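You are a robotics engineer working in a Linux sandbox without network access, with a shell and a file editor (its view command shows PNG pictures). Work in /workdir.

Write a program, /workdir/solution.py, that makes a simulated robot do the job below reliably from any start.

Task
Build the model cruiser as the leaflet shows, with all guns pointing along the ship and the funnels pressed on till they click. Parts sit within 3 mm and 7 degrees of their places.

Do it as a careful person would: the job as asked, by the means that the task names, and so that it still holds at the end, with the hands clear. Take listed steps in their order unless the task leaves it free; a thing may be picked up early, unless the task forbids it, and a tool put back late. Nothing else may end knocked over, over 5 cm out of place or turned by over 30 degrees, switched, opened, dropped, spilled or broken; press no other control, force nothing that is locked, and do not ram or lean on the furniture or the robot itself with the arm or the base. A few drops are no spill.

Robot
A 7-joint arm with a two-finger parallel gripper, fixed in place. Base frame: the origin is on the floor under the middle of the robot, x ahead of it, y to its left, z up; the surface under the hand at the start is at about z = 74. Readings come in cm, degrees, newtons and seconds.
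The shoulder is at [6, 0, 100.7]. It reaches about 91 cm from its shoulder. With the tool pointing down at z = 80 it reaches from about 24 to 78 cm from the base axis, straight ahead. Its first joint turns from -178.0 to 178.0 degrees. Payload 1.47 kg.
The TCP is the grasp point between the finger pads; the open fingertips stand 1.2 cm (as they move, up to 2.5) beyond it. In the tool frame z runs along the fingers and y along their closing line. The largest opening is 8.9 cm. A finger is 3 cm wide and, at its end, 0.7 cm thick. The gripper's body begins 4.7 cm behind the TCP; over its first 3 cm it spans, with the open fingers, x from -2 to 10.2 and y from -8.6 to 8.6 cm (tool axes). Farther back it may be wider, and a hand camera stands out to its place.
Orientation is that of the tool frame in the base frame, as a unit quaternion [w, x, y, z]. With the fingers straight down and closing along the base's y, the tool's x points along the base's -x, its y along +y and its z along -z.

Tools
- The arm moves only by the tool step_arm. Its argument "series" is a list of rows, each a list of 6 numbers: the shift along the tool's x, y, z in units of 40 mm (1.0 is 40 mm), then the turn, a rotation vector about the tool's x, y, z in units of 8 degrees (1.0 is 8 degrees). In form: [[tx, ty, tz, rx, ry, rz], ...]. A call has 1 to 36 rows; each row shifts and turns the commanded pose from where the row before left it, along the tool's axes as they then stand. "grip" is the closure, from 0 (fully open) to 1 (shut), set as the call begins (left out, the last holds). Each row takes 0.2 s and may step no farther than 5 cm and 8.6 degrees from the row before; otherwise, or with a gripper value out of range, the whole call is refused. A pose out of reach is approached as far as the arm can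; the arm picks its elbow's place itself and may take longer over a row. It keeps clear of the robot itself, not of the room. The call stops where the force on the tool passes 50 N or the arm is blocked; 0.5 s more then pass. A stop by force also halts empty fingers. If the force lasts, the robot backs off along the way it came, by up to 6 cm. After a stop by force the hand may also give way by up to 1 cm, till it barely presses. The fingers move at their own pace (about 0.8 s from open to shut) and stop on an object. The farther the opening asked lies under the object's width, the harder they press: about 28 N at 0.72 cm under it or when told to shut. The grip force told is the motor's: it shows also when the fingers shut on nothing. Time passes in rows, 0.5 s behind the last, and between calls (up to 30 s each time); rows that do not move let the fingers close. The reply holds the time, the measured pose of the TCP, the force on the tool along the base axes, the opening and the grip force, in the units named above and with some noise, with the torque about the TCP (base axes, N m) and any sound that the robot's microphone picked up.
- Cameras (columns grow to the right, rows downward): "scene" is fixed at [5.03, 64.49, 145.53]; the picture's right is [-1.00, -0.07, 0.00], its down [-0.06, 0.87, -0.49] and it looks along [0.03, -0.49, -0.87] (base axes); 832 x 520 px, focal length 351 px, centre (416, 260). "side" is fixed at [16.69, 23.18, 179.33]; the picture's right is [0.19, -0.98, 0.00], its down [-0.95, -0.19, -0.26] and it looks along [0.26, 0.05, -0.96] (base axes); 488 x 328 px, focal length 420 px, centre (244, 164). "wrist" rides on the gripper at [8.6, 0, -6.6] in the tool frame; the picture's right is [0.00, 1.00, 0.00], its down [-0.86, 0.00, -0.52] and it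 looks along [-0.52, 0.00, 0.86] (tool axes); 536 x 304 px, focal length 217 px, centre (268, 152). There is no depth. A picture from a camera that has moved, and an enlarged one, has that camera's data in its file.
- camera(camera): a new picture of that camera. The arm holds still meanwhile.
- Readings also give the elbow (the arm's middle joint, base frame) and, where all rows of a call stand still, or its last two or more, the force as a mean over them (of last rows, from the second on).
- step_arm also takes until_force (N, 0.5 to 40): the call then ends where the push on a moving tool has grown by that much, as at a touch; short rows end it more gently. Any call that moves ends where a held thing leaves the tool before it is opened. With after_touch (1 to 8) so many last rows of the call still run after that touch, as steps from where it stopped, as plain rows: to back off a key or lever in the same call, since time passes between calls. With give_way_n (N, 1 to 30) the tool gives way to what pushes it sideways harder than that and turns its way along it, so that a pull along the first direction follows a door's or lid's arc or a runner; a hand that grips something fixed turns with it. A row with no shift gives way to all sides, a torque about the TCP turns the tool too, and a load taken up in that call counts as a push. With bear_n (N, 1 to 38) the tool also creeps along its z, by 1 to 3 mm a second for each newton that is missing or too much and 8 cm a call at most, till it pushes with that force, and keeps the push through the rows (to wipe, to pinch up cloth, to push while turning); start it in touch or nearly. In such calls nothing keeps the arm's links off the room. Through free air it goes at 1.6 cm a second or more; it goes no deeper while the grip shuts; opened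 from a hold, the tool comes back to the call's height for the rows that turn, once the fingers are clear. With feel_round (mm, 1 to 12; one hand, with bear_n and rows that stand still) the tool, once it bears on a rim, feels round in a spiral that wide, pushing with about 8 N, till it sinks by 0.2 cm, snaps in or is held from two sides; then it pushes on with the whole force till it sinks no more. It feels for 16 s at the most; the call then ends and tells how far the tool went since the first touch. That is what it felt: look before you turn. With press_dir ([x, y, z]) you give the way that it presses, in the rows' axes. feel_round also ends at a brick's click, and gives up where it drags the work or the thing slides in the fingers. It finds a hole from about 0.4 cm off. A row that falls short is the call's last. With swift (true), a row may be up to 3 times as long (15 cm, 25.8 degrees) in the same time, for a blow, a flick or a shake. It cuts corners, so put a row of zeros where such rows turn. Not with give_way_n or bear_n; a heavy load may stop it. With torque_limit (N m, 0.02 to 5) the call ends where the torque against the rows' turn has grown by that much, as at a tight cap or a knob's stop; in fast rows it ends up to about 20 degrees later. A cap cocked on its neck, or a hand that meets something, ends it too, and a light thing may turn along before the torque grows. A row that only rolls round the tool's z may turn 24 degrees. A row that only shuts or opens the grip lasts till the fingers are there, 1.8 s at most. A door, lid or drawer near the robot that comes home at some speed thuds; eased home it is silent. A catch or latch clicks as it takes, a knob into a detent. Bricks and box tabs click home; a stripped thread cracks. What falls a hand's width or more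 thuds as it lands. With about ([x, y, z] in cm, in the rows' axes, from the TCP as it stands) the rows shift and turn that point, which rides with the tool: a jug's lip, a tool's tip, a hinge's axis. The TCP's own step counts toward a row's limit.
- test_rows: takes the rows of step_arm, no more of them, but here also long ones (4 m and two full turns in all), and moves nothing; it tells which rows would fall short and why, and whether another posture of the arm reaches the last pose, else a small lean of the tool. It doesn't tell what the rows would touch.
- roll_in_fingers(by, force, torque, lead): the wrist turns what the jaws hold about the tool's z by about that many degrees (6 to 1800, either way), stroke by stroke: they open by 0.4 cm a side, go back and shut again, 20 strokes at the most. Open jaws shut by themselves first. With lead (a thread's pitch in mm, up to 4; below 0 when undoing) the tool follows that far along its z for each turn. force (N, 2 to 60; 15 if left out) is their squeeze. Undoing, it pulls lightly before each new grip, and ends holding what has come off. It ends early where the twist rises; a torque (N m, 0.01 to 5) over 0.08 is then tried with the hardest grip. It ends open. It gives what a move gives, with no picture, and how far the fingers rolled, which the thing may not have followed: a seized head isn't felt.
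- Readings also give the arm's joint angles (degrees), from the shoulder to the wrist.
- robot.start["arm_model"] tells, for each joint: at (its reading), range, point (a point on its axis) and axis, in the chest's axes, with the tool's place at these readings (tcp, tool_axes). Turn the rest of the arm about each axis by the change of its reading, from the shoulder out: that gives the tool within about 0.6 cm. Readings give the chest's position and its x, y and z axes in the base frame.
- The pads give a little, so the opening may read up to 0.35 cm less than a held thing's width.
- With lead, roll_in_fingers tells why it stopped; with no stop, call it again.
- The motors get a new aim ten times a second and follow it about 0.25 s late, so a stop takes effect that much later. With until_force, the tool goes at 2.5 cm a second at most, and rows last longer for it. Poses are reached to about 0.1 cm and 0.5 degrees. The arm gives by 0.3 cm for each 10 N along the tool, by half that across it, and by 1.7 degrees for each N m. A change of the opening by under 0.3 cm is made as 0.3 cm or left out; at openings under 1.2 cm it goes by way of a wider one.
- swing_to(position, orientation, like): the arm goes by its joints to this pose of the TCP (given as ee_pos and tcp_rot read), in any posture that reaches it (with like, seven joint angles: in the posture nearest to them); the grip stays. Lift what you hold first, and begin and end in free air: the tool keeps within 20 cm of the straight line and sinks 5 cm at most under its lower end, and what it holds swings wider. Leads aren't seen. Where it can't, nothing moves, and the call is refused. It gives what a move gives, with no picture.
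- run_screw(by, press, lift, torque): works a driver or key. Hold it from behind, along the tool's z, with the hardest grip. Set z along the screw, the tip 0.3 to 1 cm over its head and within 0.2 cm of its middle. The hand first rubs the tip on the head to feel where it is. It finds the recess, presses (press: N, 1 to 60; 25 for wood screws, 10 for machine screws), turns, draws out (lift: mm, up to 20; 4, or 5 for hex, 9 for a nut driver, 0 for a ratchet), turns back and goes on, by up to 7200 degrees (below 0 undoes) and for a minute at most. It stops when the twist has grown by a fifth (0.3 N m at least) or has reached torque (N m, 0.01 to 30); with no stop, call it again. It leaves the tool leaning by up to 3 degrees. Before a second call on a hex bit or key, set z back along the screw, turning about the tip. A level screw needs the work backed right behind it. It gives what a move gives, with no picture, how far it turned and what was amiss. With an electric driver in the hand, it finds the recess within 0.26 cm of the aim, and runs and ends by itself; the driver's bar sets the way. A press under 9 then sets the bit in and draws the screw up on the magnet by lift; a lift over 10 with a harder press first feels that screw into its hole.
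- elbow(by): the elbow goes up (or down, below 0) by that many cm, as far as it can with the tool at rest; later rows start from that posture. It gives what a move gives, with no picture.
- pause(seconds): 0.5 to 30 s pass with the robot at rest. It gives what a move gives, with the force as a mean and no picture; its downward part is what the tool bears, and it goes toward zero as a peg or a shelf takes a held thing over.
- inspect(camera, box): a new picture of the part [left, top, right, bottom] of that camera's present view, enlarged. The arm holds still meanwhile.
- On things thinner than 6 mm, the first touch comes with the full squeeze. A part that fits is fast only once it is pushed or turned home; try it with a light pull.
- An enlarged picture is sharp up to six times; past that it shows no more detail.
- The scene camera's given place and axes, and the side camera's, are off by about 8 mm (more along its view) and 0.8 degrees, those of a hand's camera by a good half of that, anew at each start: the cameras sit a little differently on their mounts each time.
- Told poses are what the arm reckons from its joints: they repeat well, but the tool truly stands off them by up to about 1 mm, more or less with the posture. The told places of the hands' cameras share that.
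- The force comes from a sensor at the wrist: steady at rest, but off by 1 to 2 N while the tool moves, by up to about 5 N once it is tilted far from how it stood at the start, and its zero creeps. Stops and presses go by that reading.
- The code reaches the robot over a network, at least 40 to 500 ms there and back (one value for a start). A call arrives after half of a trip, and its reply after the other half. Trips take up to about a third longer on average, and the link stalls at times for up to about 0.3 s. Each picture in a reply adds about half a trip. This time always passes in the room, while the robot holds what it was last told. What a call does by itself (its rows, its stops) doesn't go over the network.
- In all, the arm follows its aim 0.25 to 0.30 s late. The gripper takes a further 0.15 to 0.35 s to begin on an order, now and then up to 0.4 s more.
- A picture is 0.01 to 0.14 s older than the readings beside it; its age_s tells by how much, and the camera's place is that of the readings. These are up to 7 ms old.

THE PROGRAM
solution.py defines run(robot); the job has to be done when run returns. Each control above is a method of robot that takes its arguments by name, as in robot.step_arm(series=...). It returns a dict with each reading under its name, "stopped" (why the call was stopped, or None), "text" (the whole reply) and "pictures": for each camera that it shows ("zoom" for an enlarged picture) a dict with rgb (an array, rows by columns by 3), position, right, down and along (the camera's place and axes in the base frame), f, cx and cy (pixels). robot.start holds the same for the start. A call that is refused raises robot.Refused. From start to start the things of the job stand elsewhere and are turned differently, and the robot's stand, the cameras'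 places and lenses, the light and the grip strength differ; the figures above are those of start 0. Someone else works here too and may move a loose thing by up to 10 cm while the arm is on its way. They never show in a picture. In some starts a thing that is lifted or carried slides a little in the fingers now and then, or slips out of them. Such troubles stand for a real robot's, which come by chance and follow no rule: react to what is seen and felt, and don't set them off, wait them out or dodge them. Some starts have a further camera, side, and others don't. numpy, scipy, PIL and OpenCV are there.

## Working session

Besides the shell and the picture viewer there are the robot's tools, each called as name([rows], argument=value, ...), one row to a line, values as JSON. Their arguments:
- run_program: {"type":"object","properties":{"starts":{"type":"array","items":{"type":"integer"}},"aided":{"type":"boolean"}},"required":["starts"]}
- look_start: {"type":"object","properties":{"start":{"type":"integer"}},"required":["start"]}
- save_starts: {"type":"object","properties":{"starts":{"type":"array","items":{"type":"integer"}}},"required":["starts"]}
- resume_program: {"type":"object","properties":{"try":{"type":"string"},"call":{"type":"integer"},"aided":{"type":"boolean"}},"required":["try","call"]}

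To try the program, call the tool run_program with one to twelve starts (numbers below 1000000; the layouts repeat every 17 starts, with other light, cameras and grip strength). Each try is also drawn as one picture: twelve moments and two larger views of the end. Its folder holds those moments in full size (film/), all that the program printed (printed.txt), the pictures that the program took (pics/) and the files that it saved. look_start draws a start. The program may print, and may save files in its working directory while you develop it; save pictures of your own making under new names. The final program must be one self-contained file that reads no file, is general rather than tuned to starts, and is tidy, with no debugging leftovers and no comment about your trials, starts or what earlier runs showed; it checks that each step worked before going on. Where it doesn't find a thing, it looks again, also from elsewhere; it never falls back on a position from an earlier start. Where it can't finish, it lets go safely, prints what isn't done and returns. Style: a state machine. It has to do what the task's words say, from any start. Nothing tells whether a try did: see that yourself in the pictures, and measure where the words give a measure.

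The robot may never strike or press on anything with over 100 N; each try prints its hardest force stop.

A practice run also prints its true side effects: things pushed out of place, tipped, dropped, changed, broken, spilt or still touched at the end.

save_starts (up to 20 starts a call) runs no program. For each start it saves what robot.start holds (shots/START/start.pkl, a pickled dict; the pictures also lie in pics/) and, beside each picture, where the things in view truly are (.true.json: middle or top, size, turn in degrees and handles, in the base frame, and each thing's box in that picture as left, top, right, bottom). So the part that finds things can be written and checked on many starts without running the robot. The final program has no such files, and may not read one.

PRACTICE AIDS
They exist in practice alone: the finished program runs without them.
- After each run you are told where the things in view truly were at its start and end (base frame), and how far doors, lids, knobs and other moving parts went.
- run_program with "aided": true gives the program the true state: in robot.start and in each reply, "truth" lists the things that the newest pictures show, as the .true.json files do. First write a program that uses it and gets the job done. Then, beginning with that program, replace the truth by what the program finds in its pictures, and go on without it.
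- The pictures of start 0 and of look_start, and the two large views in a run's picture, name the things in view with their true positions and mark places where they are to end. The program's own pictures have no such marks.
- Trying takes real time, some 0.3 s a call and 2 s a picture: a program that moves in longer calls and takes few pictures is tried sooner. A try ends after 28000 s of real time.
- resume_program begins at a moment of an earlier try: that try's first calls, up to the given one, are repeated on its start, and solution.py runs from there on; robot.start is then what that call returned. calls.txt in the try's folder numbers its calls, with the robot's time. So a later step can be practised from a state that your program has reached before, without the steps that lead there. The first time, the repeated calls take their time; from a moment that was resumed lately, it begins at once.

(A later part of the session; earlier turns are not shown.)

```bash
cd /workdir; cat dev/vis.py dev/models.py
```

```text
# ---------------------------------------------------------------- seeing

class View:
    """A picture with its camera's pose as told and as corrected; for the hand's camera also the hand's state."""

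    def __init__(self, picture, tool=None, opening=None, mount=np.eye(4)):
        u, _, v = np.linalg.svd(np.c_[picture['right'], picture['down'], picture['along']])
        self.told = pose(picture['position'], u @ v) if tool is None else tool @ CAMERA
        self.tool, self.opening = tool, opening
        self.raw = np.asarray(picture['rgb'])  #DEV
        self.f = float(picture['f'])
        self.centre = np.array([picture['cx'], picture['cy']], float) - 0.5
        self.image = cv2.GaussianBlur(np.asarray(picture['rgb'], np.float32), (0, 0), 0.7)
        self.size = np.array(self.image.shape[1::-1])
        self.remount(mount)

    def remount(self, mount):
        self.camera = self.told @ mount
        self.fingers = [] if self.opening is None else [(hand(self.opening, False), inv(CAMERA @ mount))]
        self.past_hand = self.unhidden(())

    def pixels(self, points):
        """Where points of the camera's frame show."""
        return self.centre + self.f * points[..., :2] / np.maximum(points[..., 2:], 0.5)

    def holds(self, pixels, margin=2.0):
        return ((pixels >= margin) & (pixels <= self.size - 1 - margin)).all(-1)

    def shows(self, points, margin=2.0):
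        points = apply(inv(self.camera), points)
        return self.holds(self.pixels(points), margin) & (points[..., 2] > 2)

    def colours(self, pixels):
        pixels = np.asarray(pixels, np.float32)
        grid = pixels.reshape(len(pixels), -1, 2)
        found = cv2.remap(self.image, grid, None, cv2.INTER_LINEAR, borderMode=cv2.BORDER_REPLICATE)
        return found.reshape(pixels.shape[:-1] + (3,))

    def edges_across(self, pixels, normals, reach, keep=3):
        """The offsets and the strengths (0 to 1) of the clearest edges along each normal."""
        steps = np.arange(-reach - 2, reach + 3)
        sideways = normals[:, ::-1] * (1, -1)
        grid = (pixels[:, None, None] + steps[:, None, None] * normals[:, None, None]
                + np.array([-2.0, 0.0, 2.0])[:, None] * sideways[:, None, None])
        profile = self.colours(grid).mean(2)
        slope = np.linalg.norm(profile[:, 2:] - profile[:, :-2], axis=2)
        left, middle, right = slope[:, :-2], slope[:, 1:-1], slope[:, 2:]
        contrast = middle / (5.0 + 0.07 * profile[:, 2:-2].mean(2))
        contrast[(middle < left) | (middle <= right)] = 0
        places = steps[2:-2] + (0.5 * (left - right) / np.minimum(left - 2 * middle + right, -1e-6)).clip(-1, 1)
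        best = np.argsort(-contrast, axis=1)[:, :keep]
        contrast = np.take_along_axis(contrast, best, 1)
        return np.take_along_axis(places, best, 1), contrast ** 3 / (1 + contrast ** 3)

    def sighting(self, shape, place, others=()):
        back = inv(self.camera)
        return Sighting(self, shape, back @ place, self.fingers + [(t.shape, back @ t.place) for t in others])

    def fill(self, canvas, corners, value):
        if corners[:, 2].min() > 0.5:
            cv2.fillConvexPoly(canvas, cv2.convexHull(self.pixels(corners).round().astype(np.int32)), value)

    def unhidden(self, things):
        """A mask of the pixels that neither the hand nor these things take up."""
        mask = np.ones(self.image.shape[:2], np.uint8)
        for shape, place in self.fingers + [(t.shape, inv(self.camera) @ t.place) for t in things]:
            for solid in shape.solids:
                self.fill(mask, apply(place, solid.corners), 0)
        return mask

    def paints(self, thing):
        """For each paint of a thing that is in sight: its colour and the number of its pixels."""
        names = [None] + list({solid.paint for solid in thing.shape.solids} - {None})
        canvas, place = np.zeros(self.image.shape[:2], np.uint8), inv(self.camera) @ thing.place
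        for solid in sorted(thing.shape.solids, key=lambda s: apply(thing.place, s.corners)[:, 2].max()):
            self.fill(canvas, apply(place, solid.corners), names.index(solid.paint))
        canvas *= self.past_hand
        return {name: (np.median(self.image[canvas == k], axis=0) + 4, int((canvas == k).sum()))
                for k, name in enumerate(names) if k and (canvas == k).sum() > 8}


class Sighting:
    """A shape in a view, with its pose in the camera's frame.

    blockers are the shapes, with such poses, that may hide it; swell is by how much blur makes it look fatter.
    """

    def __init__(self, view, shape, place, blockers=(), swell=0.0):
        self.view, self.shape, self.place, self.blockers, self.swell = view, shape, place, blockers, swell

    def points(self, index):
        return apply(self.place, self.shape.points[index] + self.swell * self.shape.outward[index])

    def in_sight(self, index):
        points = apply(self.place, self.shape.points[index])
        keep = self.view.holds(self.view.pixels(points), 3) & (points[:, 2] > 2)
        for shape, place in self.blockers:
            back = inv(place)
            if keep.any():
                keep[keep] = ~shape.hides(back[:3, 3], apply(back, points[keep]))
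        return index[keep]

    def pixels(self, index):
        return self.view.pixels(self.points(index))

    def samples(self):
        """The edge points in sight: indices, pixels, normals, lengths (px) and pixels per cm."""
        index = self.in_sight(self.shape.visible(inv(self.place)[:3, 3]))
        points = self.points(index)
        pixels = self.view.pixels(points)
        run = (self.view.pixels(points + 0.01 * self.shape.tangents[index] @ self.place[:3, :3].T) - pixels) / 0.01
        lengths = np.linalg.norm(run, axis=1) * self.shape.lengths[index]
        return index, pixels, unit(run)[:, ::-1] * (1, -1), lengths, self.view.f / points[:, 2]


class Fit:
    """Values that bring the edges of shapes onto those in the pictures.

    model(values) gives the sightings; spread is how far each value is expected to lie from 0;
    reaches are the distances (cm) within which edges are looked for, round by round.
    Of the length (cm) of the edges that are in sight, the share match is found in the pictures.
    """

    def __init__(self, model, spread, reaches):
        self.spread, self.values = np.asarray(spread, float), np.zeros(len(spread))
        self.match = self.length = 0.0
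        for reach in reaches:
            self.improve(model, reach)

    def improve(self, model, reach):
        sightings = model(self.values)
        moved = [model(self.values + 1e-3 * e) for e in np.eye(len(self.values))]
        rows = []
        for k, sighting in enumerate(sightings):
            index, pixels, normals, lengths, scale = sighting.samples()
            if len(index):
                slopes = np.stack([((m[k].pixels(index) - pixels) * normals).sum(1) / 1e-3 for m in moved], 1)
                span = int(np.clip(reach * np.median(scale), 3, 60))
                offsets, strengths = sighting.view.edges_across(pixels, normals, span, 3 if span < 12 else 5)
                pad = ((0, 0), (0, 5 - offsets.shape[1]))
                rows.append((slopes, np.pad(offsets, pad), np.pad(strengths, pad), lengths, scale,
                             np.full(len(index), span)))
        if not rows:
            self.match = self.length = 0.0
            return
        slopes, offsets, strengths, lengths, scale, span = map(np.concatenate, zip(*rows))
        noise = np.hypot(0.6, 0.012 * scale)
        step = np.zeros(len(self.values))
        for share in (0.6, 0.6, 0.5, 0.4, 0.3, 0.3, 0.2, 0.2):
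            width = np.maximum(share * span, noise)
            left = offsets - (slopes @ step)[:, None]
            odds = strengths * np.exp(-0.5 * (left / width[:, None]) ** 2)
            odds /= odds.sum(1, keepdims=True) + 0.25
            weight = lengths / (15.0 * noise * width)
            normal = (slopes * (weight * odds.sum(1))[:, None]).T @ slopes + np.diag(self.spread ** -2)
            pull = slopes.T @ (weight * (odds * offsets).sum(1)) - self.values / self.spread ** 2
            step = np.linalg.solve(normal, pull)
        self.values = self.values + step
        left = offsets - (slopes @ step)[:, None]
        found = (strengths * np.exp(-0.5 * (left / (1.6 * noise[:, None])) ** 2)).max(1)
        self.length = float((lengths / scale).sum())
        self.match = float((found * lengths / scale).sum() / self.length)


def surest_fit(model, spread, reaches):
    """The better of two fits: one that looks far for its edges, and one that trusts where it starts."""
    far, near = Fit(model, spread, reaches), Fit(model, spread, reaches[len(reaches) // 2:] + reaches[-1:])
    return far if far.match > near.match else near


class Finder:
    """Looks for shapes in a view by the directions of their edges, on level planes over a region."""

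    LAYER = 0.4

    def __init__(self, view, frame, low, high, scale, known=()):
        self.view, self.frame, self.low, self.scale = view, frame, np.array(low, float), scale
        self.size = [fft.next_fast_len(int(n)) for n in (np.array(high) - low)[::-1] * scale]
        self.grid = self.low + np.moveaxis(np.indices(self.size)[::-1], 0, -1) / scale
        self.mask = cv2.erode(view.unhidden(known), np.ones((5, 5), np.uint8), borderValue=0)
        self.fields = {}

    def field(self, layer):
        """The spectrum of the edges' doubled angles on one plane."""
        if layer not in self.fields:
            plane = np.dstack([self.grid, np.full(self.size, layer * self.LAYER)])
            points = apply(inv(self.view.camera) @ self.frame, plane)
            pixels = self.view.pixels(points).astype(np.float32)
            usable = (cv2.remap(self.mask, pixels, None, cv2.INTER_NEAREST) > 0) & (points[..., 2] > 2)
            depth = np.median(points[usable][:, 2]) if usable.any() else 1e3
            picture = cv2.GaussianBlur(self.view.image, (0, 0), max(0.3, 0.4 * self.view.f / depth / self.scale))
            level = np.sqrt(cv2.remap(picture, pixels, None, cv2.INTER_LINEAR, borderMode=cv2.BORDER_REPLICATE))
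            down, across = np.gradient(level, axis=(0, 1))
            real, imaginary, energy = (cv2.GaussianBlur(a.sum(2), (0, 0), 0.7) for a in
                                       (across ** 2 - down ** 2, 2 * across * down, across ** 2 + down ** 2))
            field = (real + 1j * imaginary) / (energy + 0.25) * usable
            self.fields[layer] = fft.fft2(field.astype(np.complex64))
        return self.fields[layer]

    def best(self, shape, rest, yaws, count, within=np.inf):
        """The best (score, pose) for a shape that has the pose rest, turned by one of the yaws."""
        index = shape.visible(apply(inv(rest), (0, 0, 1e4)))
        points, run = apply(rest, shape.points[index]), shape.tangents[index] @ rest[:3, :3].T
        weights = -(run[:, 0] + 1j * run[:, 1]) ** 2 * shape.lengths[index]
        weights /= np.abs(weights).sum()
        layers = np.round(points[:, 2] / self.LAYER).astype(int)
        used = [k for k in set(layers) if np.abs(weights[layers == k]).sum() > 0.06]
        layers = np.array(used)[np.abs(layers[:, None] - used).argmin(1)]
        top, top_yaw = np.zeros(self.size, np.float32), np.zeros(self.size)
        for yaw in yaws:
            spin = np.exp(1j * yaw * DEG)
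            spots = (points[:, 0] + 1j * points[:, 1]) * spin * self.scale
            cells = np.round([spots.imag, spots.real]).astype(int) % np.array(self.size)[:, None]
            spectrum = 0
            for layer in used:
                template = np.zeros(self.size, np.complex64)
                np.add.at(template, tuple(cells[:, layers == layer]), weights[layers == layer] * spin ** 2)
                spectrum = spectrum + self.field(layer) * fft.fft2(template).conj()
            score = fft.ifft2(spectrum).real
            top_yaw[score > top] = yaw
            top = np.maximum(top, score)
        top[np.linalg.norm(self.grid, axis=2) > within] = 0
        peaks = np.argwhere((top == ndimage.maximum_filter(top, int(1.5 * self.scale) | 1)) & (top > 0.08))
        peaks = sorted(map(tuple, peaks), key=lambda cell: -top[cell])[:count]
        return [(float(top[cell]), self.frame @ flat(*self.grid[cell], 0, top_yaw[cell]) @ rest) for cell in peaks]


# ---------------------------------------------------------------- the kit
# A part's frame has its origin in the middle of its foot, z up and x toward the stern.

TABLE = 74.0
DECK = 7.0  # above the table

# Where the pads may close: the closing line's heading, its middle (x, y), the width there,
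# the range of z that they may touch, and how much worse it is than the plainest grip.
# A rough grip is given in a frame of its own, and touches the part skew cm to either side of its line.
Grip = collections.namedtuple('Grip', 'heading middle width span cost skew frame', defaults=(0.0, np.eye(4)))

# The paints as logarithms against white: least and most lightness, red over green, blue over green.
PAINTS = {'white': (-0.3, 0.5, 0.0, -0.02), 'grey': (-1.15, -0.3, 0.02, 0.02), 'wood': (-1.0, -0.1, 0.24, -0.37),
          'yellow': (-1.3, -0.3, 0.35, -0.87), 'black': (-3.0, -1.2, 0.08, -0.18)}


class Kind:
    """A sort of thing. folds: in how many turns about z it looks the same; lead: the height of what it goes onto."""

    def __init__(self, name, shape, grips=(), folds=1, lead=0.0):
        self.name, self.shape, self.grips, self.folds, self.lead = name, shape, grips, folds, lead


def oval(a, b):
    points = circle(1.0, 16).round(9)
    return np.sign(points) * np.abs(points) ** 0.8 * (a, b)


def stud(a, b, low, high, chamfer, place=None):
    return Solid([(rectangle(a, b), 0), (rectangle(a, b), low), (rectangle(a - chamfer, b - chamfer), high)],
                 place, 'grey')


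def peg(x, y, z=0.0):
    return lathe([(0.24, 0), (0.24, 0.4), (0.125, 0.6)], pose((x, y, z)), 'grey', 12)


def all_round(width, span):
    return [Grip(a, (0, 0), width, span, 0.0) for a in range(0, 180, 15)]


def turret(name, a, b, height, guns, gun_height, mantlet, muzzle, slants):
    body = oval(a, b)
    solids = [prism(body, 0, height, paint='grey')]
    for y in guns:
        gun = pose((0, y, gun_height), turn((0, 1, 0), -88))
        solids += [lathe([(0.3, a - 0.1), (0.24, mantlet)], gun, n=12),
                   lathe([(0.18, mantlet), (0.125, muzzle)], gun, n=12),
                   lathe([(0.21, 0), (0.21, 0.16)], pose((0.2, y, height)), n=12)]
    grips = [Grip(90, (0, 0), 2 * b, (0, height), 0.0),
             Grip(0, ((a - muzzle) / 2, 0), a + muzzle, (gun_height - 0.3, height), 5.0)]
    for slant, cost in slants:
        width = np.ptp(body @ (math.sin(slant * DEG), math.cos(slant * DEG)))
        grips += [Grip(90 + side * slant, (0, 0), width, (0, height), cost) for side in (-1, 1)]
    return Kind(name, Shape(solids), grips, 1, 0.6)


def lifeboat():
    quarter = [(2.66, 0), (2.13, 0.4), (1.46, 0.625), (0.71, 0.758)]
    rim = mirrored(quarter + [(0, 0.795)] + [(-x, y) for x, y in quarter[::-1]])
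    solids = [prism(rim * (0.98, 0.985), 0, 1.08),
              Solid([(rim * (0.99, 1), 1.08), (rim, 1.19), (rim * (0.76, 0.06), 1.5)], paint='white')]
    grips = [Grip(90, (0, 0), 1.6, (0, 1.2), 0.0), Grip(0, (0, 0), 5.3, (0, 1.2), 3.0)]
    return Kind('lifeboat', Shape(solids), grips, 2, 0.4)


def deckhouse():
    def outline(inset):
        end = [(11.17 - inset, 0.55 - 0.3 * inset), (10.79 - 0.7 * inset, 1.25 - 0.65 * inset),
               (10.19 - 0.45 * inset, 1.94 - inset)]
        return mirrored(end + [(-x, y) for x, y in end[::-1]])

    solids = [prism(outline(0), 0, 2.19, paint='wood'), stud(0.7, 0.8, 0.35, 0.5, 0.1, pose((-8.6, 0, 2.19))),
              prism(rectangle(0.76, 0.9), 0, 0.56, pose((9.65, 0, 2.19)))]
    solids += [lathe([(0.69, 0), (0.69, 0.44), (0.58, 0.6)], pose((x, 0, 2.19)), 'grey') for x in FUNNEL_SEATS]
    grips = [Grip(90, (x, 0), 3.88, (0, 2.19), abs(x)) for x in (0, -4.7, 4.7)]
    grips += [Grip(0, (x + 2.25, 0), 5.88, (2.25, 2.7), 4.0) for x in FUNNEL_SEATS[:2]]  # across two funnel stubs
    return Kind('deckhouse', Shape(solids, [mark(outline(0.138), 2.19)], 0.2), grips, 1, 0.6)


def bridge():
    def outline(inset):
        return mirrored([(1.6 - inset, 2.6 - inset), (-0.4 + 0.42 * inset, 2.6 - inset),
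                         (-1.9 + inset, 1.0 - 0.42 * inset)])

    solids = [prism(outline(0), 0, 1.59, paint='wood'), stud(0.4, 0.7, 0.35, 0.5, 0.1, pose((0, 0, 1.59)))]
    grips = [Grip(0, (-0.15, 0), 3.5, (0, 1.59), 0.0), Grip(90, (0.4, 0), 5.2, (0, 1.59), 0.3)]
    return Kind('bridge', Shape(solids, [mark(outline(0.138), 1.59)]), grips, 1, 0.5)


def wheelhouse():
    solids = [prism(rectangle(1.0, 1.3), 0, 1.6),
              prism(rectangle(1.08, 1.38), 1.6, 1.7, paint='white')]
    grips = [Grip(0, (0, 0), 2.14, (0, 1.7), 0.0), Grip(90, (0, 0), 2.74, (0, 1.7), 0.2)]
    return Kind('wheelhouse', Shape(solids), grips, 2, 0.5)


def funnel():
    solids = [lathe([(1.2, 0), (1.2, 4.4)], paint='yellow', n=32),
              lathe([(1.24, 4.4), (1.24, 5.4)], paint='black', n=32)]
    marks = [mark(circle(0.73), 0, facing=-1), mark(circle(1.04), 5.4)]
    return Kind('funnel', Shape(solids, marks), all_round(2.4, (1.8, 4.0)), 24, 0.6)


def mast():
    solids = [lathe([(0.24, 0), (0.345, 0.2), (0.345, 8.2)], paint='yellow', n=16),
              lathe([(0.19, 8.2), (0.19, 11.6), (0.07, 12.2)], paint='black', n=16)]
    return Kind('mast', Shape(solids), all_round(0.69, (5.8, 8.2)), 24, 1.6)


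def lookout_tub():
    solids = [lathe([(0.77, 0), (1.1, 0.22), (1.1, 1.23)], paint='white')]
    marks = [mark(circle(0.235, 12), 1.0), mark(circle(0.235, 12), 0, facing=-1)]
    return Kind('lookout tub', Shape(solids, marks), all_round(2.15, (0.22, 1.23)), 24, 4.0)


def hull():
    half = [(25.1, 0), (24.9, 0.55), (24.5, 1.02), (24, 1.43), (23, 2.02), (22, 2.47), (21, 2.82), (20, 3.13),
            (18, 3.58), (16, 3.91), (14, 4.15), (12, 4.33), (8, 4.53), (4, 4.61), (0, 4.62), (-4, 4.6),
            (-8, 4.47), (-10, 4.33), (-12, 4.14), (-14, 3.85), (-16, 3.47), (-18, 2.98), (-20, 2.36),
            (-21, 1.99), (-22, 1.58), (-23, 1.13), (-24, 0.62), (-25.1, 0)]
    solids = [prism(mirrored(half), -DECK, 0, paint='wood', seen=False), box((-20.5, -5.2, -DECK), (21, 5.2, 1 - DECK)),
              peg(-7, 0), peg(8.5, 0)]
    marks = [mark(mirrored(half), 0)]
    for side in (-1, 1):
        solids += [peg(-8, 3.3 * side), peg(8, 3.3 * side), peg(17.6 * side, 0, 0.4),
                   stud(0.9, 0.21, 0.28, 0.4, 0.1, pose((0, 3.4 * side, 0))),
                   lathe([(1.6, 0), (1.6, 0.4)], pose((17.6 * side, 0, 0)), 'white', 32),
                   lathe([(0.7, 0), (0.7, 1.6)], pose((13.1 * side, 0, 0)), 'yellow')]
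        marks.append(mark(circle(0.365), 1.6, pose((13.1 * side, 0, 0))))
    return Kind('hull', Shape(solids, marks, 0.25))


def holder():
    solids = [prism(rectangle(2.1, 4.35), 0, 0.3), prism(rectangle(1.8, 4.0), 0.3, 2.5, paint='wood')]
    return Kind('mast holder', Shape(solids, spacing=0.2), folds=2)


FUNNEL_SEATS = (-3.5, 1.0, 5.5)
FUNNEL_LYING = 1.125  # the height of its axis
MAST_HOLES = (pose((0, -2.4, 0.4)), pose((0, 2.4, 0.4)))
SMALL_TURRET = turret('small turret', 1.1, 0.95, 1.45, [0], 0.85, 1.5, 3.2, [(28, 1.5)])
TWIN_TURRET = turret('twin turret', 1.9, 1.5, 1.67, [-0.55, 0.55], 0.96, 2.3, 5.19, [(26, 2.5)])
LIFEBOAT, DECKHOUSE, BRIDGE, WHEELHOUSE = lifeboat(), deckhouse(), bridge(), wheelhouse()
FUNNEL, MAST, TUB, HULL, HOLDER = funnel(), mast(), lookout_tub(), hull(), holder()
KINDS = (SMALL_TURRET, LIFEBOAT, TWIN_TURRET, DECKHOUSE, BRIDGE, WHEELHOUSE, FUNNEL, MAST, TUB, HOLDER)

# The leaflet's steps: each seat is a kind of part, the seat or hull that it stands on, and where.
Seat = collections.namedtuple('Seat', 'name kind base offset')
SEATS = [
    Seat('fore small turret, port', SMALL_TURRET, 'hull', flat(-8, -3.3, 0)),
    Seat('fore small turret, starboard', SMALL_TURRET, 'hull', flat(-8, 3.3, 0)),
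    Seat('aft small turret, port', SMALL_TURRET, 'hull', flat(8, -3.3, 0, 180)),
    Seat('aft small turret, starboard', SMALL_TURRET, 'hull', flat(8, 3.3, 0, 180)),
    Seat('port lifeboat', LIFEBOAT, 'hull', flat(0, -3.4, 0)),
    Seat('starboard lifeboat', LIFEBOAT, 'hull', flat(0, 3.4, 0)),
    Seat('fore twin turret', TWIN_TURRET, 'hull', flat(-17.6, 0, 0.4)),
    Seat('aft twin turret', TWIN_TURRET, 'hull', flat(17.6, 0, 0.4, 180)),
    Seat('deckhouse', DECKHOUSE, 'hull', flat(0, 0, 0)),
    Seat('bridge', BRIDGE, 'deckhouse', flat(-8.6, 0, 2.19)),
    Seat('wheelhouse', WHEELHOUSE, 'bridge', flat(0, 0, 1.59)),
    Seat('fore funnel', FUNNEL, 'deckhouse', flat(FUNNEL_SEATS[0], 0, 2.19)),
    Seat('middle funnel', FUNNEL, 'deckhouse', flat(FUNNEL_SEATS[1], 0, 2.19)),
    Seat('aft funnel', FUNNEL, 'deckhouse', flat(FUNNEL_SEATS[2], 0, 2.19)),
    Seat('fore mast', MAST, 'hull', flat(-13.1, 0, 0)),
    Seat('aft mast', MAST, 'hull', flat(13.1, 0, 0)),
    Seat('fore lookout tub', TUB, 'fore mast', flat(0, 0, 8.2)),
    Seat('aft lookout tub', TUB, 'aft mast', flat(0, 0, 8.2)),
]
```

```bash
cd /workdir; cat dev/geom.py dev/kin.py dev/head.py dev/debug.py dev/replay.py dev/rs dev/dv.py
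```

```text
# ---------------------------------------------------------------- geometry

DEG = math.pi / 180
UP = np.array([0.0, 0.0, 1.0])


def unit(v):
    v = np.asarray(v, float)
    return v / (np.linalg.norm(v, axis=-1, keepdims=True) + 1e-12)


def turn(axis, degrees):
    return Rotation.from_rotvec(unit(axis) * degrees * DEG).as_matrix()


def pose(position=(0, 0, 0), rotation=None):
    T = np.eye(4)
    T[:3, 3] = position
    if rotation is not None:
        T[:3, :3] = rotation
    return T


def flat(x, y, z, yaw=0.0):
    return pose((x, y, z), turn(UP, yaw))


def inv(T):
    return pose(-T[:3, :3].T @ T[:3, 3], T[:3, :3].T)


def apply(T, points):
    return np.asarray(points, float) @ T[:3, :3].T + T[:3, 3]


def shifted(T, by):
    return pose(T[:3, 3] + by, T[:3, :3])


def nudge(six):
    """The pose for a shift (cm) and a rotation vector (degrees)."""
    return pose(six[:3], Rotation.from_rotvec(np.asarray(six[3:]) * DEG).as_matrix())


def moved(T, pivot, six):
    """A pose turned about a point and then shifted, both in the outer frame's axes."""
    return shifted(nudge(six) @ shifted(T, -pivot), pivot)


def six_of(T):
    return np.r_[T[:3, 3], Rotation.from_matrix(T[:3, :3]).as_rotvec() / DEG]


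def heading(v):
    return math.atan2(v[1], v[0]) / DEG


def angle(a, b):
    return math.acos(float(np.clip(unit(a) @ unit(b), -1, 1))) / DEG


def wrap(degrees):
    return (degrees + 180.0) % 360.0 - 180.0


def circle(r, n=24):
    a = np.arange(n) * 2 * math.pi / n
    return np.c_[r * np.cos(a), r * np.sin(a)]


def rectangle(a, b):
    return np.array([(a, -b), (a, b), (-a, b), (-a, -b)], float)


def mirrored(half):
    """A closed outline from its half with y >= 0, given from +x to -x."""
    return np.array(list(half) + [(x, -y) for x, y in half[::-1] if y > 0], float)


class Solid:
    """A convex body made of outlines stacked along z, with its edges and face planes."""

    def __init__(self, layers, place=None, paint=None, seen=True):
        rings = np.array([np.c_[xy, np.full(len(xy), z)] for xy, z in layers])
        after = np.roll(rings, -1, axis=1)
        side = unit(np.cross(after[1:] - rings[:-1], rings[1:] - after[:-1]))
        cap = np.broadcast_to(UP, (1,) + side.shape[1:])
        level = np.concatenate([-cap, side, cap])
        edges = [np.stack([rings, after, level[:-1], level[1:]], 2),
                 np.stack([rings[:-1], rings[1:], side, np.roll(side, 1, axis=1)], 2)]
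        edges = np.concatenate([e.reshape(-1, 4, 3) for e in edges])
        normals = np.concatenate([side.reshape(-1, 3), [-UP, UP]])
        place = np.eye(4) if place is None else place
        self.edges = edges @ place[:3, :3].T
        self.edges[:, :2] += place[:3, 3]
        self.corners = apply(place, rings.reshape(-1, 3))
        self.normals = normals @ place[:3, :3].T
        self.offsets = (self.corners @ self.normals.T).max(0)
        self.low, self.high = self.corners.min(0), self.corners.max(0)
        self.paint, self.seen = paint, seen

    def gap(self, points):
        """A lower bound of the distance to each point, below 0 inside."""
        return (points @ self.normals.T - self.offsets).max(1)

    def hides(self, eye, points):
        ray = eye - points
        near, far = (self.low - 0.01 - points) / (ray + 1e-9), (self.high + 0.01 - points) / (ray + 1e-9)
        maybe = np.minimum(near, far).max(1).clip(0) < np.maximum(near, far).min(1).clip(None, 1)
        if maybe.any():
            rate = ray[maybe] @ self.normals.T + 1e-9
            t = (self.offsets - 0.012 - points[maybe] @ self.normals.T) / rate
            maybe[maybe] = np.where(rate < 0, t, 0).max(1).clip(0) < np.where(rate > 0, t, 1).min(1).clip(None, 1)
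        return maybe


def prism(outline, low, high, place=None, paint=None, seen=True):
    return Solid([(outline, low), (outline, high)], place, paint, seen)


def lathe(profile, place=None, paint=None, n=24, seen=True):
    return Solid([(circle(r, n), z) for r, z in profile], place, paint, seen)


def box(low, high, paint=None, seen=False):
    (x0, y0, z0), (x1, y1, z1) = np.minimum(low, high), np.maximum(low, high)
    return prism(np.array([(x1, y0), (x1, y1), (x0, y1), (x0, y0)]), z0, z1, None, paint, seen)


def mark(outline, z, place=None, facing=1):
    """The edges of a figure that is drawn on a face."""
    ring = np.c_[outline, np.full(len(outline), z)]
    normal = np.broadcast_to(facing * UP, ring.shape)
    edges = np.stack([ring, np.roll(ring, -1, axis=0), normal, normal], 1)
    if place is not None:
        edges = edges @ place[:3, :3].T
        edges[:, :2] += place[:3, 3]
    return edges


class Shape:
    """Solids and marks, with points along the edges that a camera can see."""

    def __init__(self, solids, marks=(), spacing=0.12):
        self.solids = solids
        self.corners = np.concatenate([s.corners for s in solids])
        self.low, self.high = self.corners.min(0), self.corners.max(0)
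        self.middle = (self.low + self.high) / 2
        self.radius = np.linalg.norm(self.corners - self.middle, axis=1).max()
        edges = np.concatenate([s.edges for s in solids if s.seen] + list(marks) + [np.zeros((0, 4, 3))])
        run = edges[:, 1] - edges[:, 0]
        counts = np.ceil(np.linalg.norm(run, axis=1) / spacing).astype(int)
        index = np.repeat(np.arange(len(edges)), counts)
        share = (np.arange(len(index)) - (np.cumsum(counts) - counts)[index] + 0.5) / counts[index]
        self.points = edges[index, 0] + run[index] * share[:, None]
        self.tangents = unit(run[index])
        self.lengths = np.linalg.norm(run[index], axis=1) / counts[index]
        self.faces = edges[index, 2:]
        bend = (self.faces[:, 0] * self.faces[:, 1]).sum(1)
        self.sharp = (bend < 0.6) | (bend > 0.999999)
        self.outward = unit(self.faces.sum(1)) * (bend <= 0.999999)[:, None]

    def cloud(self):
        """Points along all edges, for keeping clear of the shape."""
        edges = np.concatenate([s.edges for s in self.solids])
        counts = 2 + (np.linalg.norm(edges[:, 1] - edges[:, 0], axis=1) / 0.3).astype(int)
        points = np.concatenate([np.linspace(e[0], e[1], n) for e, n in zip(edges, counts)])
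        return points[np.unique((points / 0.25).round(), axis=0, return_index=True)[1]]

    def hides(self, eye, points):
        hidden = np.zeros(len(points), bool)
        if (np.linalg.norm(np.cross(unit(points - eye), self.middle - eye), axis=1) < self.radius).any():
            for solid in self.solids:
                hidden |= solid.hides(eye, points)
        return hidden

    def visible(self, eye):
        """Indices of the edge points in sight from eye (in the shape's frame)."""
        front = np.einsum('nkj,nj->nk', self.faces, eye - self.points) > 0
        index = np.flatnonzero((front[:, 0] ^ front[:, 1]) | (front.all(1) & self.sharp))
        return index[~self.hides(eye, self.points[index])] if len(self.solids) > 1 else index

    def gap(self, points, within=2.0):
        """The least distance to the points, as far as it is under within."""
        least = within
        points = points[((points > self.low - within) & (points < self.high + within)).all(1)]
        for solid in self.solids if len(points) else ():
            near = points[((points > solid.low - least) & (points < solid.high + least)).all(1)] \
                if least > 0 else points[((points > solid.low) & (points < solid.high)).all(1)]
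            if len(near):
                least = min(least, solid.gap(near).min())
        return least


def gap_between(a, place_a, b, place_b, within):
    """The distance between two placed shapes, as far as it is under within."""
    T = inv(place_a) @ place_b
    least = a.gap(apply(T, b.cloud), within)
    return b.gap(apply(inv(T), a.cloud), least) if least > 0 else least


# ---------------------------------------------------------------- the arm's build

SHOULDER = np.array([6.0, 0.0, 100.7])
UPPER_ARM, FOREARM = math.hypot(5.25, 29.3), math.hypot(7.75, 34.25)
FOREARM_KINK = math.atan2(7.75, 34.25)
FULL_STRETCH = 64.2
WRIST_OFFSET, HAND_LENGTH = 7.6, 24.68
LINK_RADIUS = 6.0
WIDEST = 8.88
PAD_HALF, PAD_LENGTH = 1.5, 3.9
CAMERA = pose((8.6, 0, -6.6), np.array([[0, -0.8559, -0.5173], [1, 0, 0], [0, -0.5173, 0.8559]]))


def fingertip(opening):
    """How far the fingertips stand beyond the TCP."""
    return math.sqrt(5.5 ** 2 - (opening / 2 - 0.89) ** 2) - 3.0


@functools.lru_cache(None)
def hand_shape(tenths, whole):
    inner, tip = tenths / 20, fingertip(tenths / 10)
    solids = [Solid([(rectangle(4.0, 5.7), -16), (rectangle(2.3, 5.3), -4.6)], seen=False),
              box((-5.6, -1.7, -7.95), (-2.5, 1.7, -11.8)), box((7.4, -1.8, -6.0), (10.9, 1.8, -10.2)),
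              box((3.0, -1.5, -9), (10, 1.5, -13)), lathe([(4.3, -26), (4.3, -16)], n=8, seen=False)] if whole else []
    for side in (-1, 1):
        def slab(half, near, far):
            return rectangle(half, (far - near) / 2) + (0, side * (far + near) / 2)

        link = 0.75 * inner + 5.6
        solids += [prism(slab(PAD_HALF, inner, inner + 0.7), tip - PAD_LENGTH, tip, seen=False),
                   prism(slab(0.85, inner + 0.5, inner + 1.25), tip - 4.0, tip - 0.55, seen=False),
                   Solid([(slab(1.3, inner, link), -5.6), (slab(1.3, inner, link), -4.0),
                          (slab(1.5, inner, inner + 2.0), tip - 3.9)], seen=False)]
    return Shape(solids)


def hand(opening, whole=True):
    """The gripper with its camera, or the fingers alone, in the tool's frame."""
    return hand_shape(int(round(10 * min(max(opening, 0), WIDEST))), whole)


class Posture:
    """The arm with its elbow up, for a stack of tool poses; strain is infinite where it cannot do it."""

    def __init__(self, poses):
        poses = np.asarray(poses).reshape(-1, 4, 4)
        along = poses[:, :3, 2]
        self.flange = poses[:, :3, 3] - HAND_LENGTH * along
        forearm = unit((self.flange - SHOULDER) * (1, 1, 0))
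        for _ in range(8):
            offset = unit(forearm - (forearm * along).sum(1, keepdims=True) * along)
            self.wrist = self.flange - WRIST_OFFSET * offset
            reach = self.wrist - SHOULDER
            out = unit(reach * (1, 1, 0))
            self.stretch = np.linalg.norm(reach, axis=1)
            rise = np.arcsin(reach[:, 2] / self.stretch)
            upper, fore = (np.arccos(((a * a - b * b + self.stretch ** 2) / (2 * a * self.stretch)).clip(-1, 1))
                           for a, b in ((UPPER_ARM, FOREARM), (FOREARM, UPPER_ARM)))
            slope = rise - fore - FOREARM_KINK
            forearm = unit(forearm + out * np.cos(slope)[:, None] + UP * np.sin(slope)[:, None])
        self.elbow = SHOULDER + UPPER_ARM * (out * np.cos(rise + upper)[:, None] + UP * np.sin(rise + upper)[:, None])
        hinge, pitch = np.cross(UP, out), unit(np.cross(forearm, along))
        shoulder = math.pi / 2 - rise - upper - math.atan2(5.25, 29.3)
        self.joints = np.stack([
            np.arctan2(out[:, 1], out[:, 0]), shoulder, 0 * rise, math.pi / 2 - slope - shoulder,
            np.arctan2((np.cross(hinge, pitch) * forearm).sum(1), (hinge * pitch).sum(1)),
            np.arccos((forearm * along).sum(1).clip(-1, 1)),
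            np.arctan2(-(poses[:, :3, 0] * pitch).sum(1), -(poses[:, :3, 1] * pitch).sum(1))], 1) / DEG
        fold, roll, bend, twist = np.abs(self.joints[:, 3:]).T
        self.lean = np.arccos((-along[:, 2]).clip(-1, 1)) / DEG
        limits = [(self.stretch, 61.5, FULL_STRETCH), (fold, 155, 172), (roll, 55, 95), (-bend, -40, -18), (twist, 135, 166)]
        self.strain = sum(np.where(value > most, np.inf, 1.5 * ((value - easy) / (most - easy)).clip(0) ** 2)
                          for value, easy, most in limits)


def hand_pose(position, psi, lean=0.0):
    """The tool pointing down, its camera looking toward the heading psi, tipped camera-up by lean."""
    return pose(position, turn(UP, psi) @ np.diag([-1.0, 1, -1]) @ turn((0, 1, 0), lean))


def polar(T):
    """A tool pose as bearing, radius, height, lean (two numbers) and twist, all about the shoulder."""
    out = T[:3, 3] - SHOULDER
    bearing = heading(out)
    R = turn(UP, -bearing) @ T[:3, :3]
    lean = unit(np.cross(-UP, R[:, 2])) * angle(-UP, R[:, 2])
    level = Rotation.from_rotvec(-lean * DEG).as_matrix() @ R
    return np.array([bearing, math.hypot(*out[:2]), T[2, 3], lean[0], lean[1], heading(level[:, 0])])


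def from_polar(values):
    bearing, radius, height, lean_x, lean_y, twist = values
    about = turn(UP, bearing)
    lean = Rotation.from_rotvec(np.array([lean_x, lean_y, 0]) * DEG).as_matrix()
    return pose(SHOULDER * (1, 1, 0) + about @ (radius, 0, height), about @ lean @ turn(UP, twist) @ np.diag([1.0, -1, -1]))


import collections
import enum
import functools
import itertools
import math

import cv2
import numpy as np
from scipy import fft, ndimage, optimize, spatial
from scipy.spatial.transform import Rotation

import pickle, time, re  #DEV
np.set_printoptions(precision=2, suppress=True, linewidth=200)  #DEV
LOG = open('log.txt', 'w')  #DEV
def log(*a):  #DEV
    print('%6.1f' % time.process_time(), *[round(x, 3) if isinstance(x, float) else x for x in a], file=LOG, flush=True)  #DEV
def sound(t):  #DEV
    return ' | '.join(l for l in t.split('\n') if re.search('sound|hear|click|thud|short|felt|sank', l))  #DEV
def show(p):  #DEV
    a, b = Posture(p.pick), Posture(p.goal @ inv(p.in_hand))  #DEV
    return '%s cost %.1f w %.1f/%.1f lean %.0f %.0f str %.1f %.1f tw %.0f %.0f tilt %.1f pad %s at %s' % (p.thing.kind.name, p.cost, p.width, p.opening, a.lean[0], b.lean[0], a.stretch[0], b.stretch[0], a.joints[0, 6], b.joints[0, 6], angle(p.goal[:3, 2], UP), p.in_hand[:3, 3].round(1), p.thing.middle)  #DEV
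KEPT = [0]  #DEV
def keep(name, view, things, others):  #DEV
    im = (255 * (view.image[:, :, ::-1].clip(0, 255) / 255.) ** .7).astype('u1')  #DEV
    for k, t in enumerate(things):  #DEV
        s = view.sighting(t.shape, t.place, [o for o in list(things) + list(others) if o is not t])  #DEV
        for u, v in s.samples()[1]: cv2.circle(im, (int(round(u * 8)), int(round(v * 8))), 5, (255, 255, 0) if k else (255, 0, 255), -1, cv2.LINE_AA, 3)  #DEV
    KEPT[0] += 1; cv2.imwrite('k%03d_%s.jpg' % (KEPT[0], name), im); log('   kept', KEPT[0])  #DEV
DUMPS = [0]  #DEV
def dump(name, b, views):  #DEV
    DUMPS[0] += 1; log('   dump', DUMPS[0])  #DEV
    pickle.dump(dict(plain(b), pose=b.arm.pose, load=b.load and dict(b.load.__dict__, thing=None, kind=b.load.kind.name), seat=b.seat.name if b.seat else None,  #DEV
        views=[(v.tool, v.f, v.centre, v.opening, cv2.imencode('.png', v.raw)[1]) for v in views]), open('d%03d_%s.pkl' % (DUMPS[0], name), 'wb'))  #DEV
RESUME = None  #DEV
class Counting:  #DEV
    def __init__(self, robot):  #DEV
        self.real, self.calls, self.Refused, self.start = robot, 0, robot.Refused, robot.start  #DEV
        if RESUME: self.start = dict(robot.pause(seconds=0.5), pictures={'wrist': dict(rgb=np.zeros((304, 536, 3)), f=216.8, cx=268., cy=152.)})  #DEV
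    def __getattr__(self, name):  #DEV
        def call(**k):  #DEV
            self.calls += 1  #DEV
            return getattr(self.real, name)(**k)  #DEV
        return call  #DEV
def plain(b):  #DEV
    T = [(t.kind.name, t.place, t.seat.name if t.seat else None, [s.__dict__ for s in t.shape.solids] if t.kind.name == 'obstacle' else None) for t in b.bench.things]  #DEV
    return dict(things=T, white=b.bench.white, mount=b.arm.mount, spots=b.spots, tries=b.tries, given_up=b.given_up, clicked=b.clicked)  #DEV
def things_of(d):  #DEV
    out = []  #DEV
    for name, place, seat, solids in d['things']:  #DEV
        if solids:  #DEV
            S = [Solid.__new__(Solid) for _ in solids]  #DEV
            for s, x in zip(S, solids): s.__dict__.update(x)  #DEV
            out.append(obstacle(place, *S))  #DEV
        else:  #DEV
            out.append(Thing(next(k for k in KINDS + (HULL,) if k.name == name), place)); out[-1].seat = next((s for s in SEATS if s.name == seat), None)  #DEV
    return out  #DEV
def checkpoint(b):  #DEV
    pickle.dump(plain(b), open('c%04d.pkl' % b.robot.calls, 'wb'))  #DEV
def restore(b):  #DEV
    d = pickle.loads(RESUME)  #DEV
    b.bench, b.arm.mount, b.spots, b.tries, b.given_up = Bench(things_of(d), d['white']), d['mount'], d['spots'], d['tries'], d['given_up']  #DEV
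    b.clicked, b.changed = d.get('clicked') or {t.seat.name for t in b.bench.of_kind(FUNNEL) if t.seat}, True  #DEV
    return State.CHOOSE  #DEV
exec(open('/workdir/dev/offsurvey.py').read())
_load('arm','plan','job')
src=open('/workdir/dev/debug.py').read(); exec(src[src.index('def sound'):])
def keep(*a): pass
def dump(*a): pass
BYNAME={k.name:k for k in KINDS+(HULL,)}
def undump(run,n):
    f=glob.glob(f'/workdir/runs/{run}/d{n:03d}_*.pkl')[0]; d=pickle.load(open(f,'rb')); V=[]
    for tool,fl,centre,opening,png in d['views']:
        V.append(View(dict(rgb=cv2.imdecode(png,1),f=fl,cx=centre[0]+.5,cy=centre[1]+.5,right=(1,0,0),down=(0,1,0),along=(0,0,1),position=(0,0,0)),tool,opening,d['mount']))
    T=things_of(d)
    d['bench']=Bench(T,d['white']); d['V']=V; d['seat']=next((s for s in SEATS if s.name==d['seat']),None); d['name']=f.split('_')[-1][:-4]
    return d
def dumps(run):
    for f in sorted(glob.glob(f'/workdir/runs/{run}/d*.pkl')):
        yield int(f.split('/')[-1][1:4]), f.split('_')[-1][:-4]
#!/usr/bin/env python3
# rs run call [extra modules]: build solution.py so that it resumes from that checkpoint
import sys,glob,os
f=glob.glob(f'/workdir/runs/{sys.argv[1]}/c{int(sys.argv[2]):04d}.pkl')[0]
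os.system('/workdir/dev/build.sh bench.py survey.py plan.py job.py '+' '.join(sys.argv[3:]))
s=open('/workdir/solution.py').read().replace('RESUME = None','RESUME = %r'%open(f,'rb').read()); open('/workdir/solution.py','w').write(s)
import sys
exec(open('/workdir/dev/replay.py').read())
run=sys.argv[1]; ims=[]
for n in sys.argv[2:]:
    d=undump(run,int(n))
    for v in d['V'][:2]:
        im=v.raw[:,:,::-1].copy(); cv2.putText(im,n,(4,16),0,.55,(0,0,255),2); ims.append(im)
while len(ims)%2: ims.append(np.zeros_like(ims[0]))
cv2.imwrite('/workdir/v/m.png',np.vstack([np.hstack(ims[i:i+2]) for i in range(0,len(ims),2)]))
```

```bash
cd /workdir; ls runs | tail -8; ls runs/027_start50 | head -50; python3 dev/dv.py 027_start50 28 29 30
```

```text
025_start31
025_start32
025_start33
026_start16
027_start45
027_start46
027_start48
027_start50
c0037.pkl
c0056.pkl
c0078.pkl
c0101.pkl
c0113.pkl
c0140.pkl
c0162.pkl
c0187.pkl
c0210.pkl
c0237.pkl
c0254.pkl
c0279.pkl
c0291.pkl
c0300.pkl
c0325.pkl
c0349.pkl
c0377.pkl
c0403.pkl
c0412.pkl
calls.txt
d001_search.pkl
d002_align.pkl
d003_align.pkl
d004_check.pkl
d005_align.pkl
d006_align.pkl
d007_check.pkl
d008_search.pkl
d009_align.pkl
d010_align.pkl
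d011_check.pkl
d012_align.pkl
d013_align.pkl
d014_check.pkl
d015_align.pkl
d016_align.pkl
d017_check.pkl
d018_align.pkl
d019_align.pkl
d020_check.pkl
d021_align.pkl
d022_align.pkl
d023_check.pkl
d024_align.pkl
d025_align.pkl
d026_align.pkl
d027_check.pkl
d028_search.pkl
d029_inspect.pkl
d030_inspect.pkl
```

View /workdir/v/m.png

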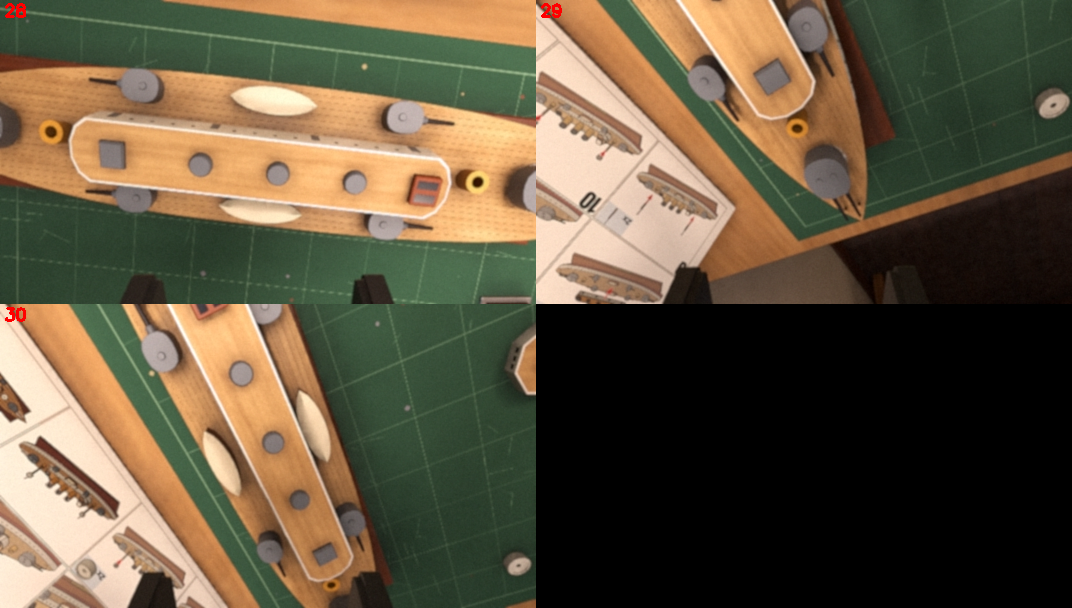

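```bash
cd /workdir; grep -v '^ *[0-9.]*    \. ' runs/027_start50/log.txt | sed -n '/DROPPED/,+45p' | cut -c1-200
```

```text
  54.1 DROPPED deckhouse CARRY [47.7  52.41 86.95] 
  54.1 STATE SEARCH deckhouse 288
  54.1    dump 28
  54.5   cand deckhouse 0.29 [57.61 59.09 75.39] [0. 0. 1.]
  54.5   cand deckhouse 0.282 [58.97 57.73 75.39] [-0.  0.  1.]
  54.5   cand deckhouse 0.276 [61.72 54.98 75.39] [-0.  0.  1.]
  54.5   cand deckhouse 0.265 [60.78 55.92 75.39] [ 0. -0.  1.]
  57.2   cand deckhouse 0.887 [47.23 52.3  81.87] [-0.    0.2  -0.98]
  57.2    found
  57.2   cand deckhouse 0.777 [48.41 51.15 82.06] [-0.01 -0.21 -0.98]
  57.2   cand deckhouse 0.704 [47.01 52.05 82.77] [-0.    0.01  1.  ]
  57.2   cand deckhouse 0.586 [45.37 53.95 82.27] [-0.02 -0.21  0.98]
  57.2   cand deckhouse 0.504 [48.42 50.67 82.1 ] [ 0.03 -0.03  1.  ]
  57.2   cand deckhouse 0.387 [45.32 54.04 82.71] [-0.04  0.09 -0.99]
  57.2   cand deckhouse 0.352 [49.74 53.73 82.65] [ 0.06 -0.07 -1.  ]
  57.2   cand deckhouse 0.264 [48.46 54.77 82.48] [ 0.09 -0.08 -0.99]
  57.2 SEARCHED []
  57.2 STATE CHOOSE deckhouse 291
  57.2 STATE INSPECT deckhouse 291
  57.2    dump 29
  57.5 SHIP 0.735 [-0.01 -0.08  0.12  0.08 -0.22 -0.29  0.  ]
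  57.5 BASE 0.832 [ 0.01 -0.01  0.01  0.03  0.01 -0.04 -0.  ]
  57.6 CHECK fore small turret, port True 0.747 [-0.06 -0.05 -0.01 -0.89  0.2  -0.1  -0.  ] [0.08 0.91]
  57.6    kept 37
  57.8 SHIP 0.731 [ 0.02 -0.09  0.13  0.07 -0.17 -0.26  0.  ]
  57.8 BASE 0.83 [ 0.01 -0.01  0.    0.03  0.02 -0.03 -0.  ]
  57.9 CHECK fore small turret, starboard True 0.774 [ 0.01  0.06  0.01  0.85 -0.34  0.21 -0.01] [0.06 0.94]
  57.9    kept 38
  58.1 SHIP 0.737 [ 0.04 -0.07  0.13  0.02 -0.25 -0.32 -0.  ]
  58.2 BASE 0.836 [ 0.02 -0.01  0.01  0.02 -0.   -0.05 -0.  ]
  58.2 CHECK fore twin turret True 0.767 [-0.01 -0.01 -0.01  0.79  0.17  0.42 -0.01] [0.03 0.92]
  58.2    kept 39
  58.3    dump 30
  58.6 SHIP 0.787 [ 0.04  0.15  0.03 -0.02  0.    0.18  0.01]
  58.7 BASE 0.894 [-0.   -0.01  0.01  0.04 -0.04  0.01 -0.  ]
  58.7 CHECK port lifeboat True 0.844 [ 0.02  0.03  0.01  0.03 -0.06 -0.29  0.  ] [0.03 0.29]
  58.7    kept 40
  59.0 SHIP 0.793 [-0.    0.    0.03 -0.02  0.02  0.01  0.01]
  59.1 BASE 0.911 [-0.   -0.01  0.01  0.01 -0.01  0.01 -0.  ]
  59.1 CHECK starboard lifeboat True 0.898 [ 0.   -0.02  0.    0.76 -0.26 -0.78  0.01] [0.02 1.11]
  59.1    kept 41
  59.2    dump 31
  59.5 SHIP 0.814 [ 0.1  -0.04  0.04  0.02 -0.05  0.04  0.  ]
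  59.5 BASE 0.938 [-0.    0.    0.01  0.02 -0.02  0.02 -0.01]
  59.6 CHECK aft small turret, port True 0.726 [-0.02 -0.    0.    0.31  0.06  0.16 -0.  ] [0.02 0.35]
  59.6    kept 42
```

```bash
cd /workdir; grep -H 'DROPPED' runs/*/log.txt | cut -c1-160; echo; grep -H 'SLID' runs/02[2-7]*/log.txt | cut -c1-140; ls runs | sed 's/_.*//' | uniq -c | tail -12 | tr '\n' ' '; cat dev/offsurvey.py dev/off.py | head -70
```

```text
runs/014_start0/log.txt:  24.9 DROPPED
runs/019_start0/log.txt:  19.9 DROPPED
runs/021_start26/log.txt:  50.6 DROPPED funnel GRASP [22.52 42.   78.67] 
runs/024_start26/log.txt:  17.0 DROPPED lookout tub CARRY [38.29 45.04 97.02] heard: thud
runs/027_start50/log.txt:  54.1 DROPPED deckhouse CARRY [47.7  52.41 86.95] 

runs/024_start26/log.txt:   2.1 SLID funnel [ 0.08  0.02  0.17 -0.04  0.69  0.28]
runs/024_start26/log.txt:   5.2 SLID funnel [ 0.06  0.02  0.02 -0.07 -1.04 -0.31]
runs/025_start29/log.txt:  25.0 SLID lifeboat [  0.69   0.09  -1.92   2.34 118.08  -4.21]
runs/025_start30/log.txt:  16.7 SLID lifeboat [-0.57 -0.06  0.06  0.17 -3.04  0.03]
runs/025_start30/log.txt:  22.1 SLID twin turret [-0.02 -0.07  0.26 -0.23 -1.46  0.02]
runs/025_start30/log.txt:  37.8 SLID funnel [ 0.   -0.05  0.26 -0.04  1.65 -0.97]
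runs/025_start30/log.txt:  53.0 SLID funnel [ 0.04 -0.06  0.39  0.15  0.55 -0.25]
runs/025_start32/log.txt:  41.4 SLID bridge [ 0.04 -0.    0.44  0.02 -0.32 -0.04]
runs/025_start32/log.txt:  44.3 SLID wheelhouse [-0.11 -0.02  0.31  0.01  0.17  0.52]
      1 016       2 017       3 018       2 019       2 020       2 021       1 022       1 023       1 024       8 025       1 026       4 027 exec(open('/workdir/dev/off.py').read())
_load('bench','survey')
import time,os
def log(*a): print(*a)
def truth(s):
    out=[]
    for f in glob.glob(f'/workdir/shots/{s%17}/pics/*.true.json'):
        for t in json.load(open(f))['things']:
            if t not in out and not any(o['centre']==t['centre'] for o in out): out.append(t)
    return out
def load(run,s):
    fs=[f for f in sorted(glob.glob(f'/workdir/runs/{run}_start{s}/pics/*.png')) if '/000_' not in f][:11]
    P=[pic(f) for f in fs]; V=[View(p,opening=8.88) for p in P]
    sc,H=find_hull(V[0]); hull=Thing(HULL,H); bench=Bench([hull])
    hull.place=bench.fit(hull,V[:1],LEVEL,(1.2,.6,.4)).place
    hull.place,M=calibrate(hull,[V[i] for i in (0,1,5,6,7,8,9,10)]); fit=1
    V=[View(p,None,8.88,M) for p in P]
    return bench,hull,V,fit
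# offline helpers
import json,glob,sys,pickle
def _load(*names):
    for n in names: exec(compile(open(f'/workdir/dev/{n}.py').read(),n,'exec'),globals())
_load('head','geom')
np.set_printoptions(precision=3,suppress=True,linewidth=170)
def pic(f):
    c=json.load(open(f[:-3]+'json')); c={k:(np.array(v) if isinstance(v,list) else v) for k,v in c.items()}
    c['rgb']=cv2.imread(f)[:,:,::-1].copy(); c['file']=f; return c
def ortho(R):
    u,_,v=np.linalg.svd(R); return u@v
def campose(c): return pose(c['position'],ortho(np.c_[c['right'],c['down'],c['along']]))
def rect(c,T,mount,xr,yr,s=40,grid=1.0,gamma=0.7):
    a,b=np.meshgrid(np.arange(xr[0],xr[1],1/s),np.arange(yr[1],yr[0],-1/s))
    P=apply(inv(campose(c)@mount)@T,np.stack([a,b,0*a],-1))
    u=c['cx']+c['f']*P[...,0]/P[...,2]-.5; v=c['cy']+c['f']*P[...,1]/P[...,2]-.5
    o=cv2.remap(c['rgb'][:,:,::-1].copy(),u.astype('f4'),v.astype('f4'),cv2.INTER_CUBIC)
    o=(255*(o/255.)**gamma).astype('u1')
    if grid:
        for x in np.arange(np.ceil(xr[0]/grid),xr[1]/grid)*grid:
            for y in np.arange(np.ceil(yr[0]/grid),yr[1]/grid)*grid:
                cv2.circle(o,(int(round((x-xr[0])*s)),int(round((yr[1]-y)*s))),1,(0,0,255) if x*y==0 else (255,0,0),-1)
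    return o
_load('models','kin','vis')
def draw(s,k=1,crop=True,gamma=0.7):
    im=(255*(s.view.image[:,:,::-1].clip(0,255)/255.)**gamma).astype('u1'); im=cv2.resize(im,None,fx=k,fy=k,interpolation=cv2.INTER_CUBIC)
    i,px,*_=s.samples()
    for u,v in (px+.5)*k-.5: 
        if 0<=int(round(v))<im.shape[0] and 0<=int(round(u))<im.shape[1]: cv2.circle(im,(int(round(u*8)),int(round(v*8))),5,(255,0,255),-1,cv2.LINE_AA,3)
    return im
def sheet(ims,cols,name='m'):
    h=max(i.shape[0] for i in ims); w=max(i.shape[1] for i in ims)
    ims=[np.pad(i,((0,h-i.shape[0]),(0,w-i.shape[1]),(0,0))) for i in ims]
    while len(ims)%cols: ims.append(np.zeros_like(ims[0]))
    cv2.imwrite(f'/workdir/v/{name}.png',np.vstack([np.hstack(ims[i:i+cols]) for i in range(0,len(ims),cols)]))
def zooms(run): return [pic(f) for f in sorted(glob.glob(f'/workdir/runs/{run}*/pics/*zoom.png'))]
```

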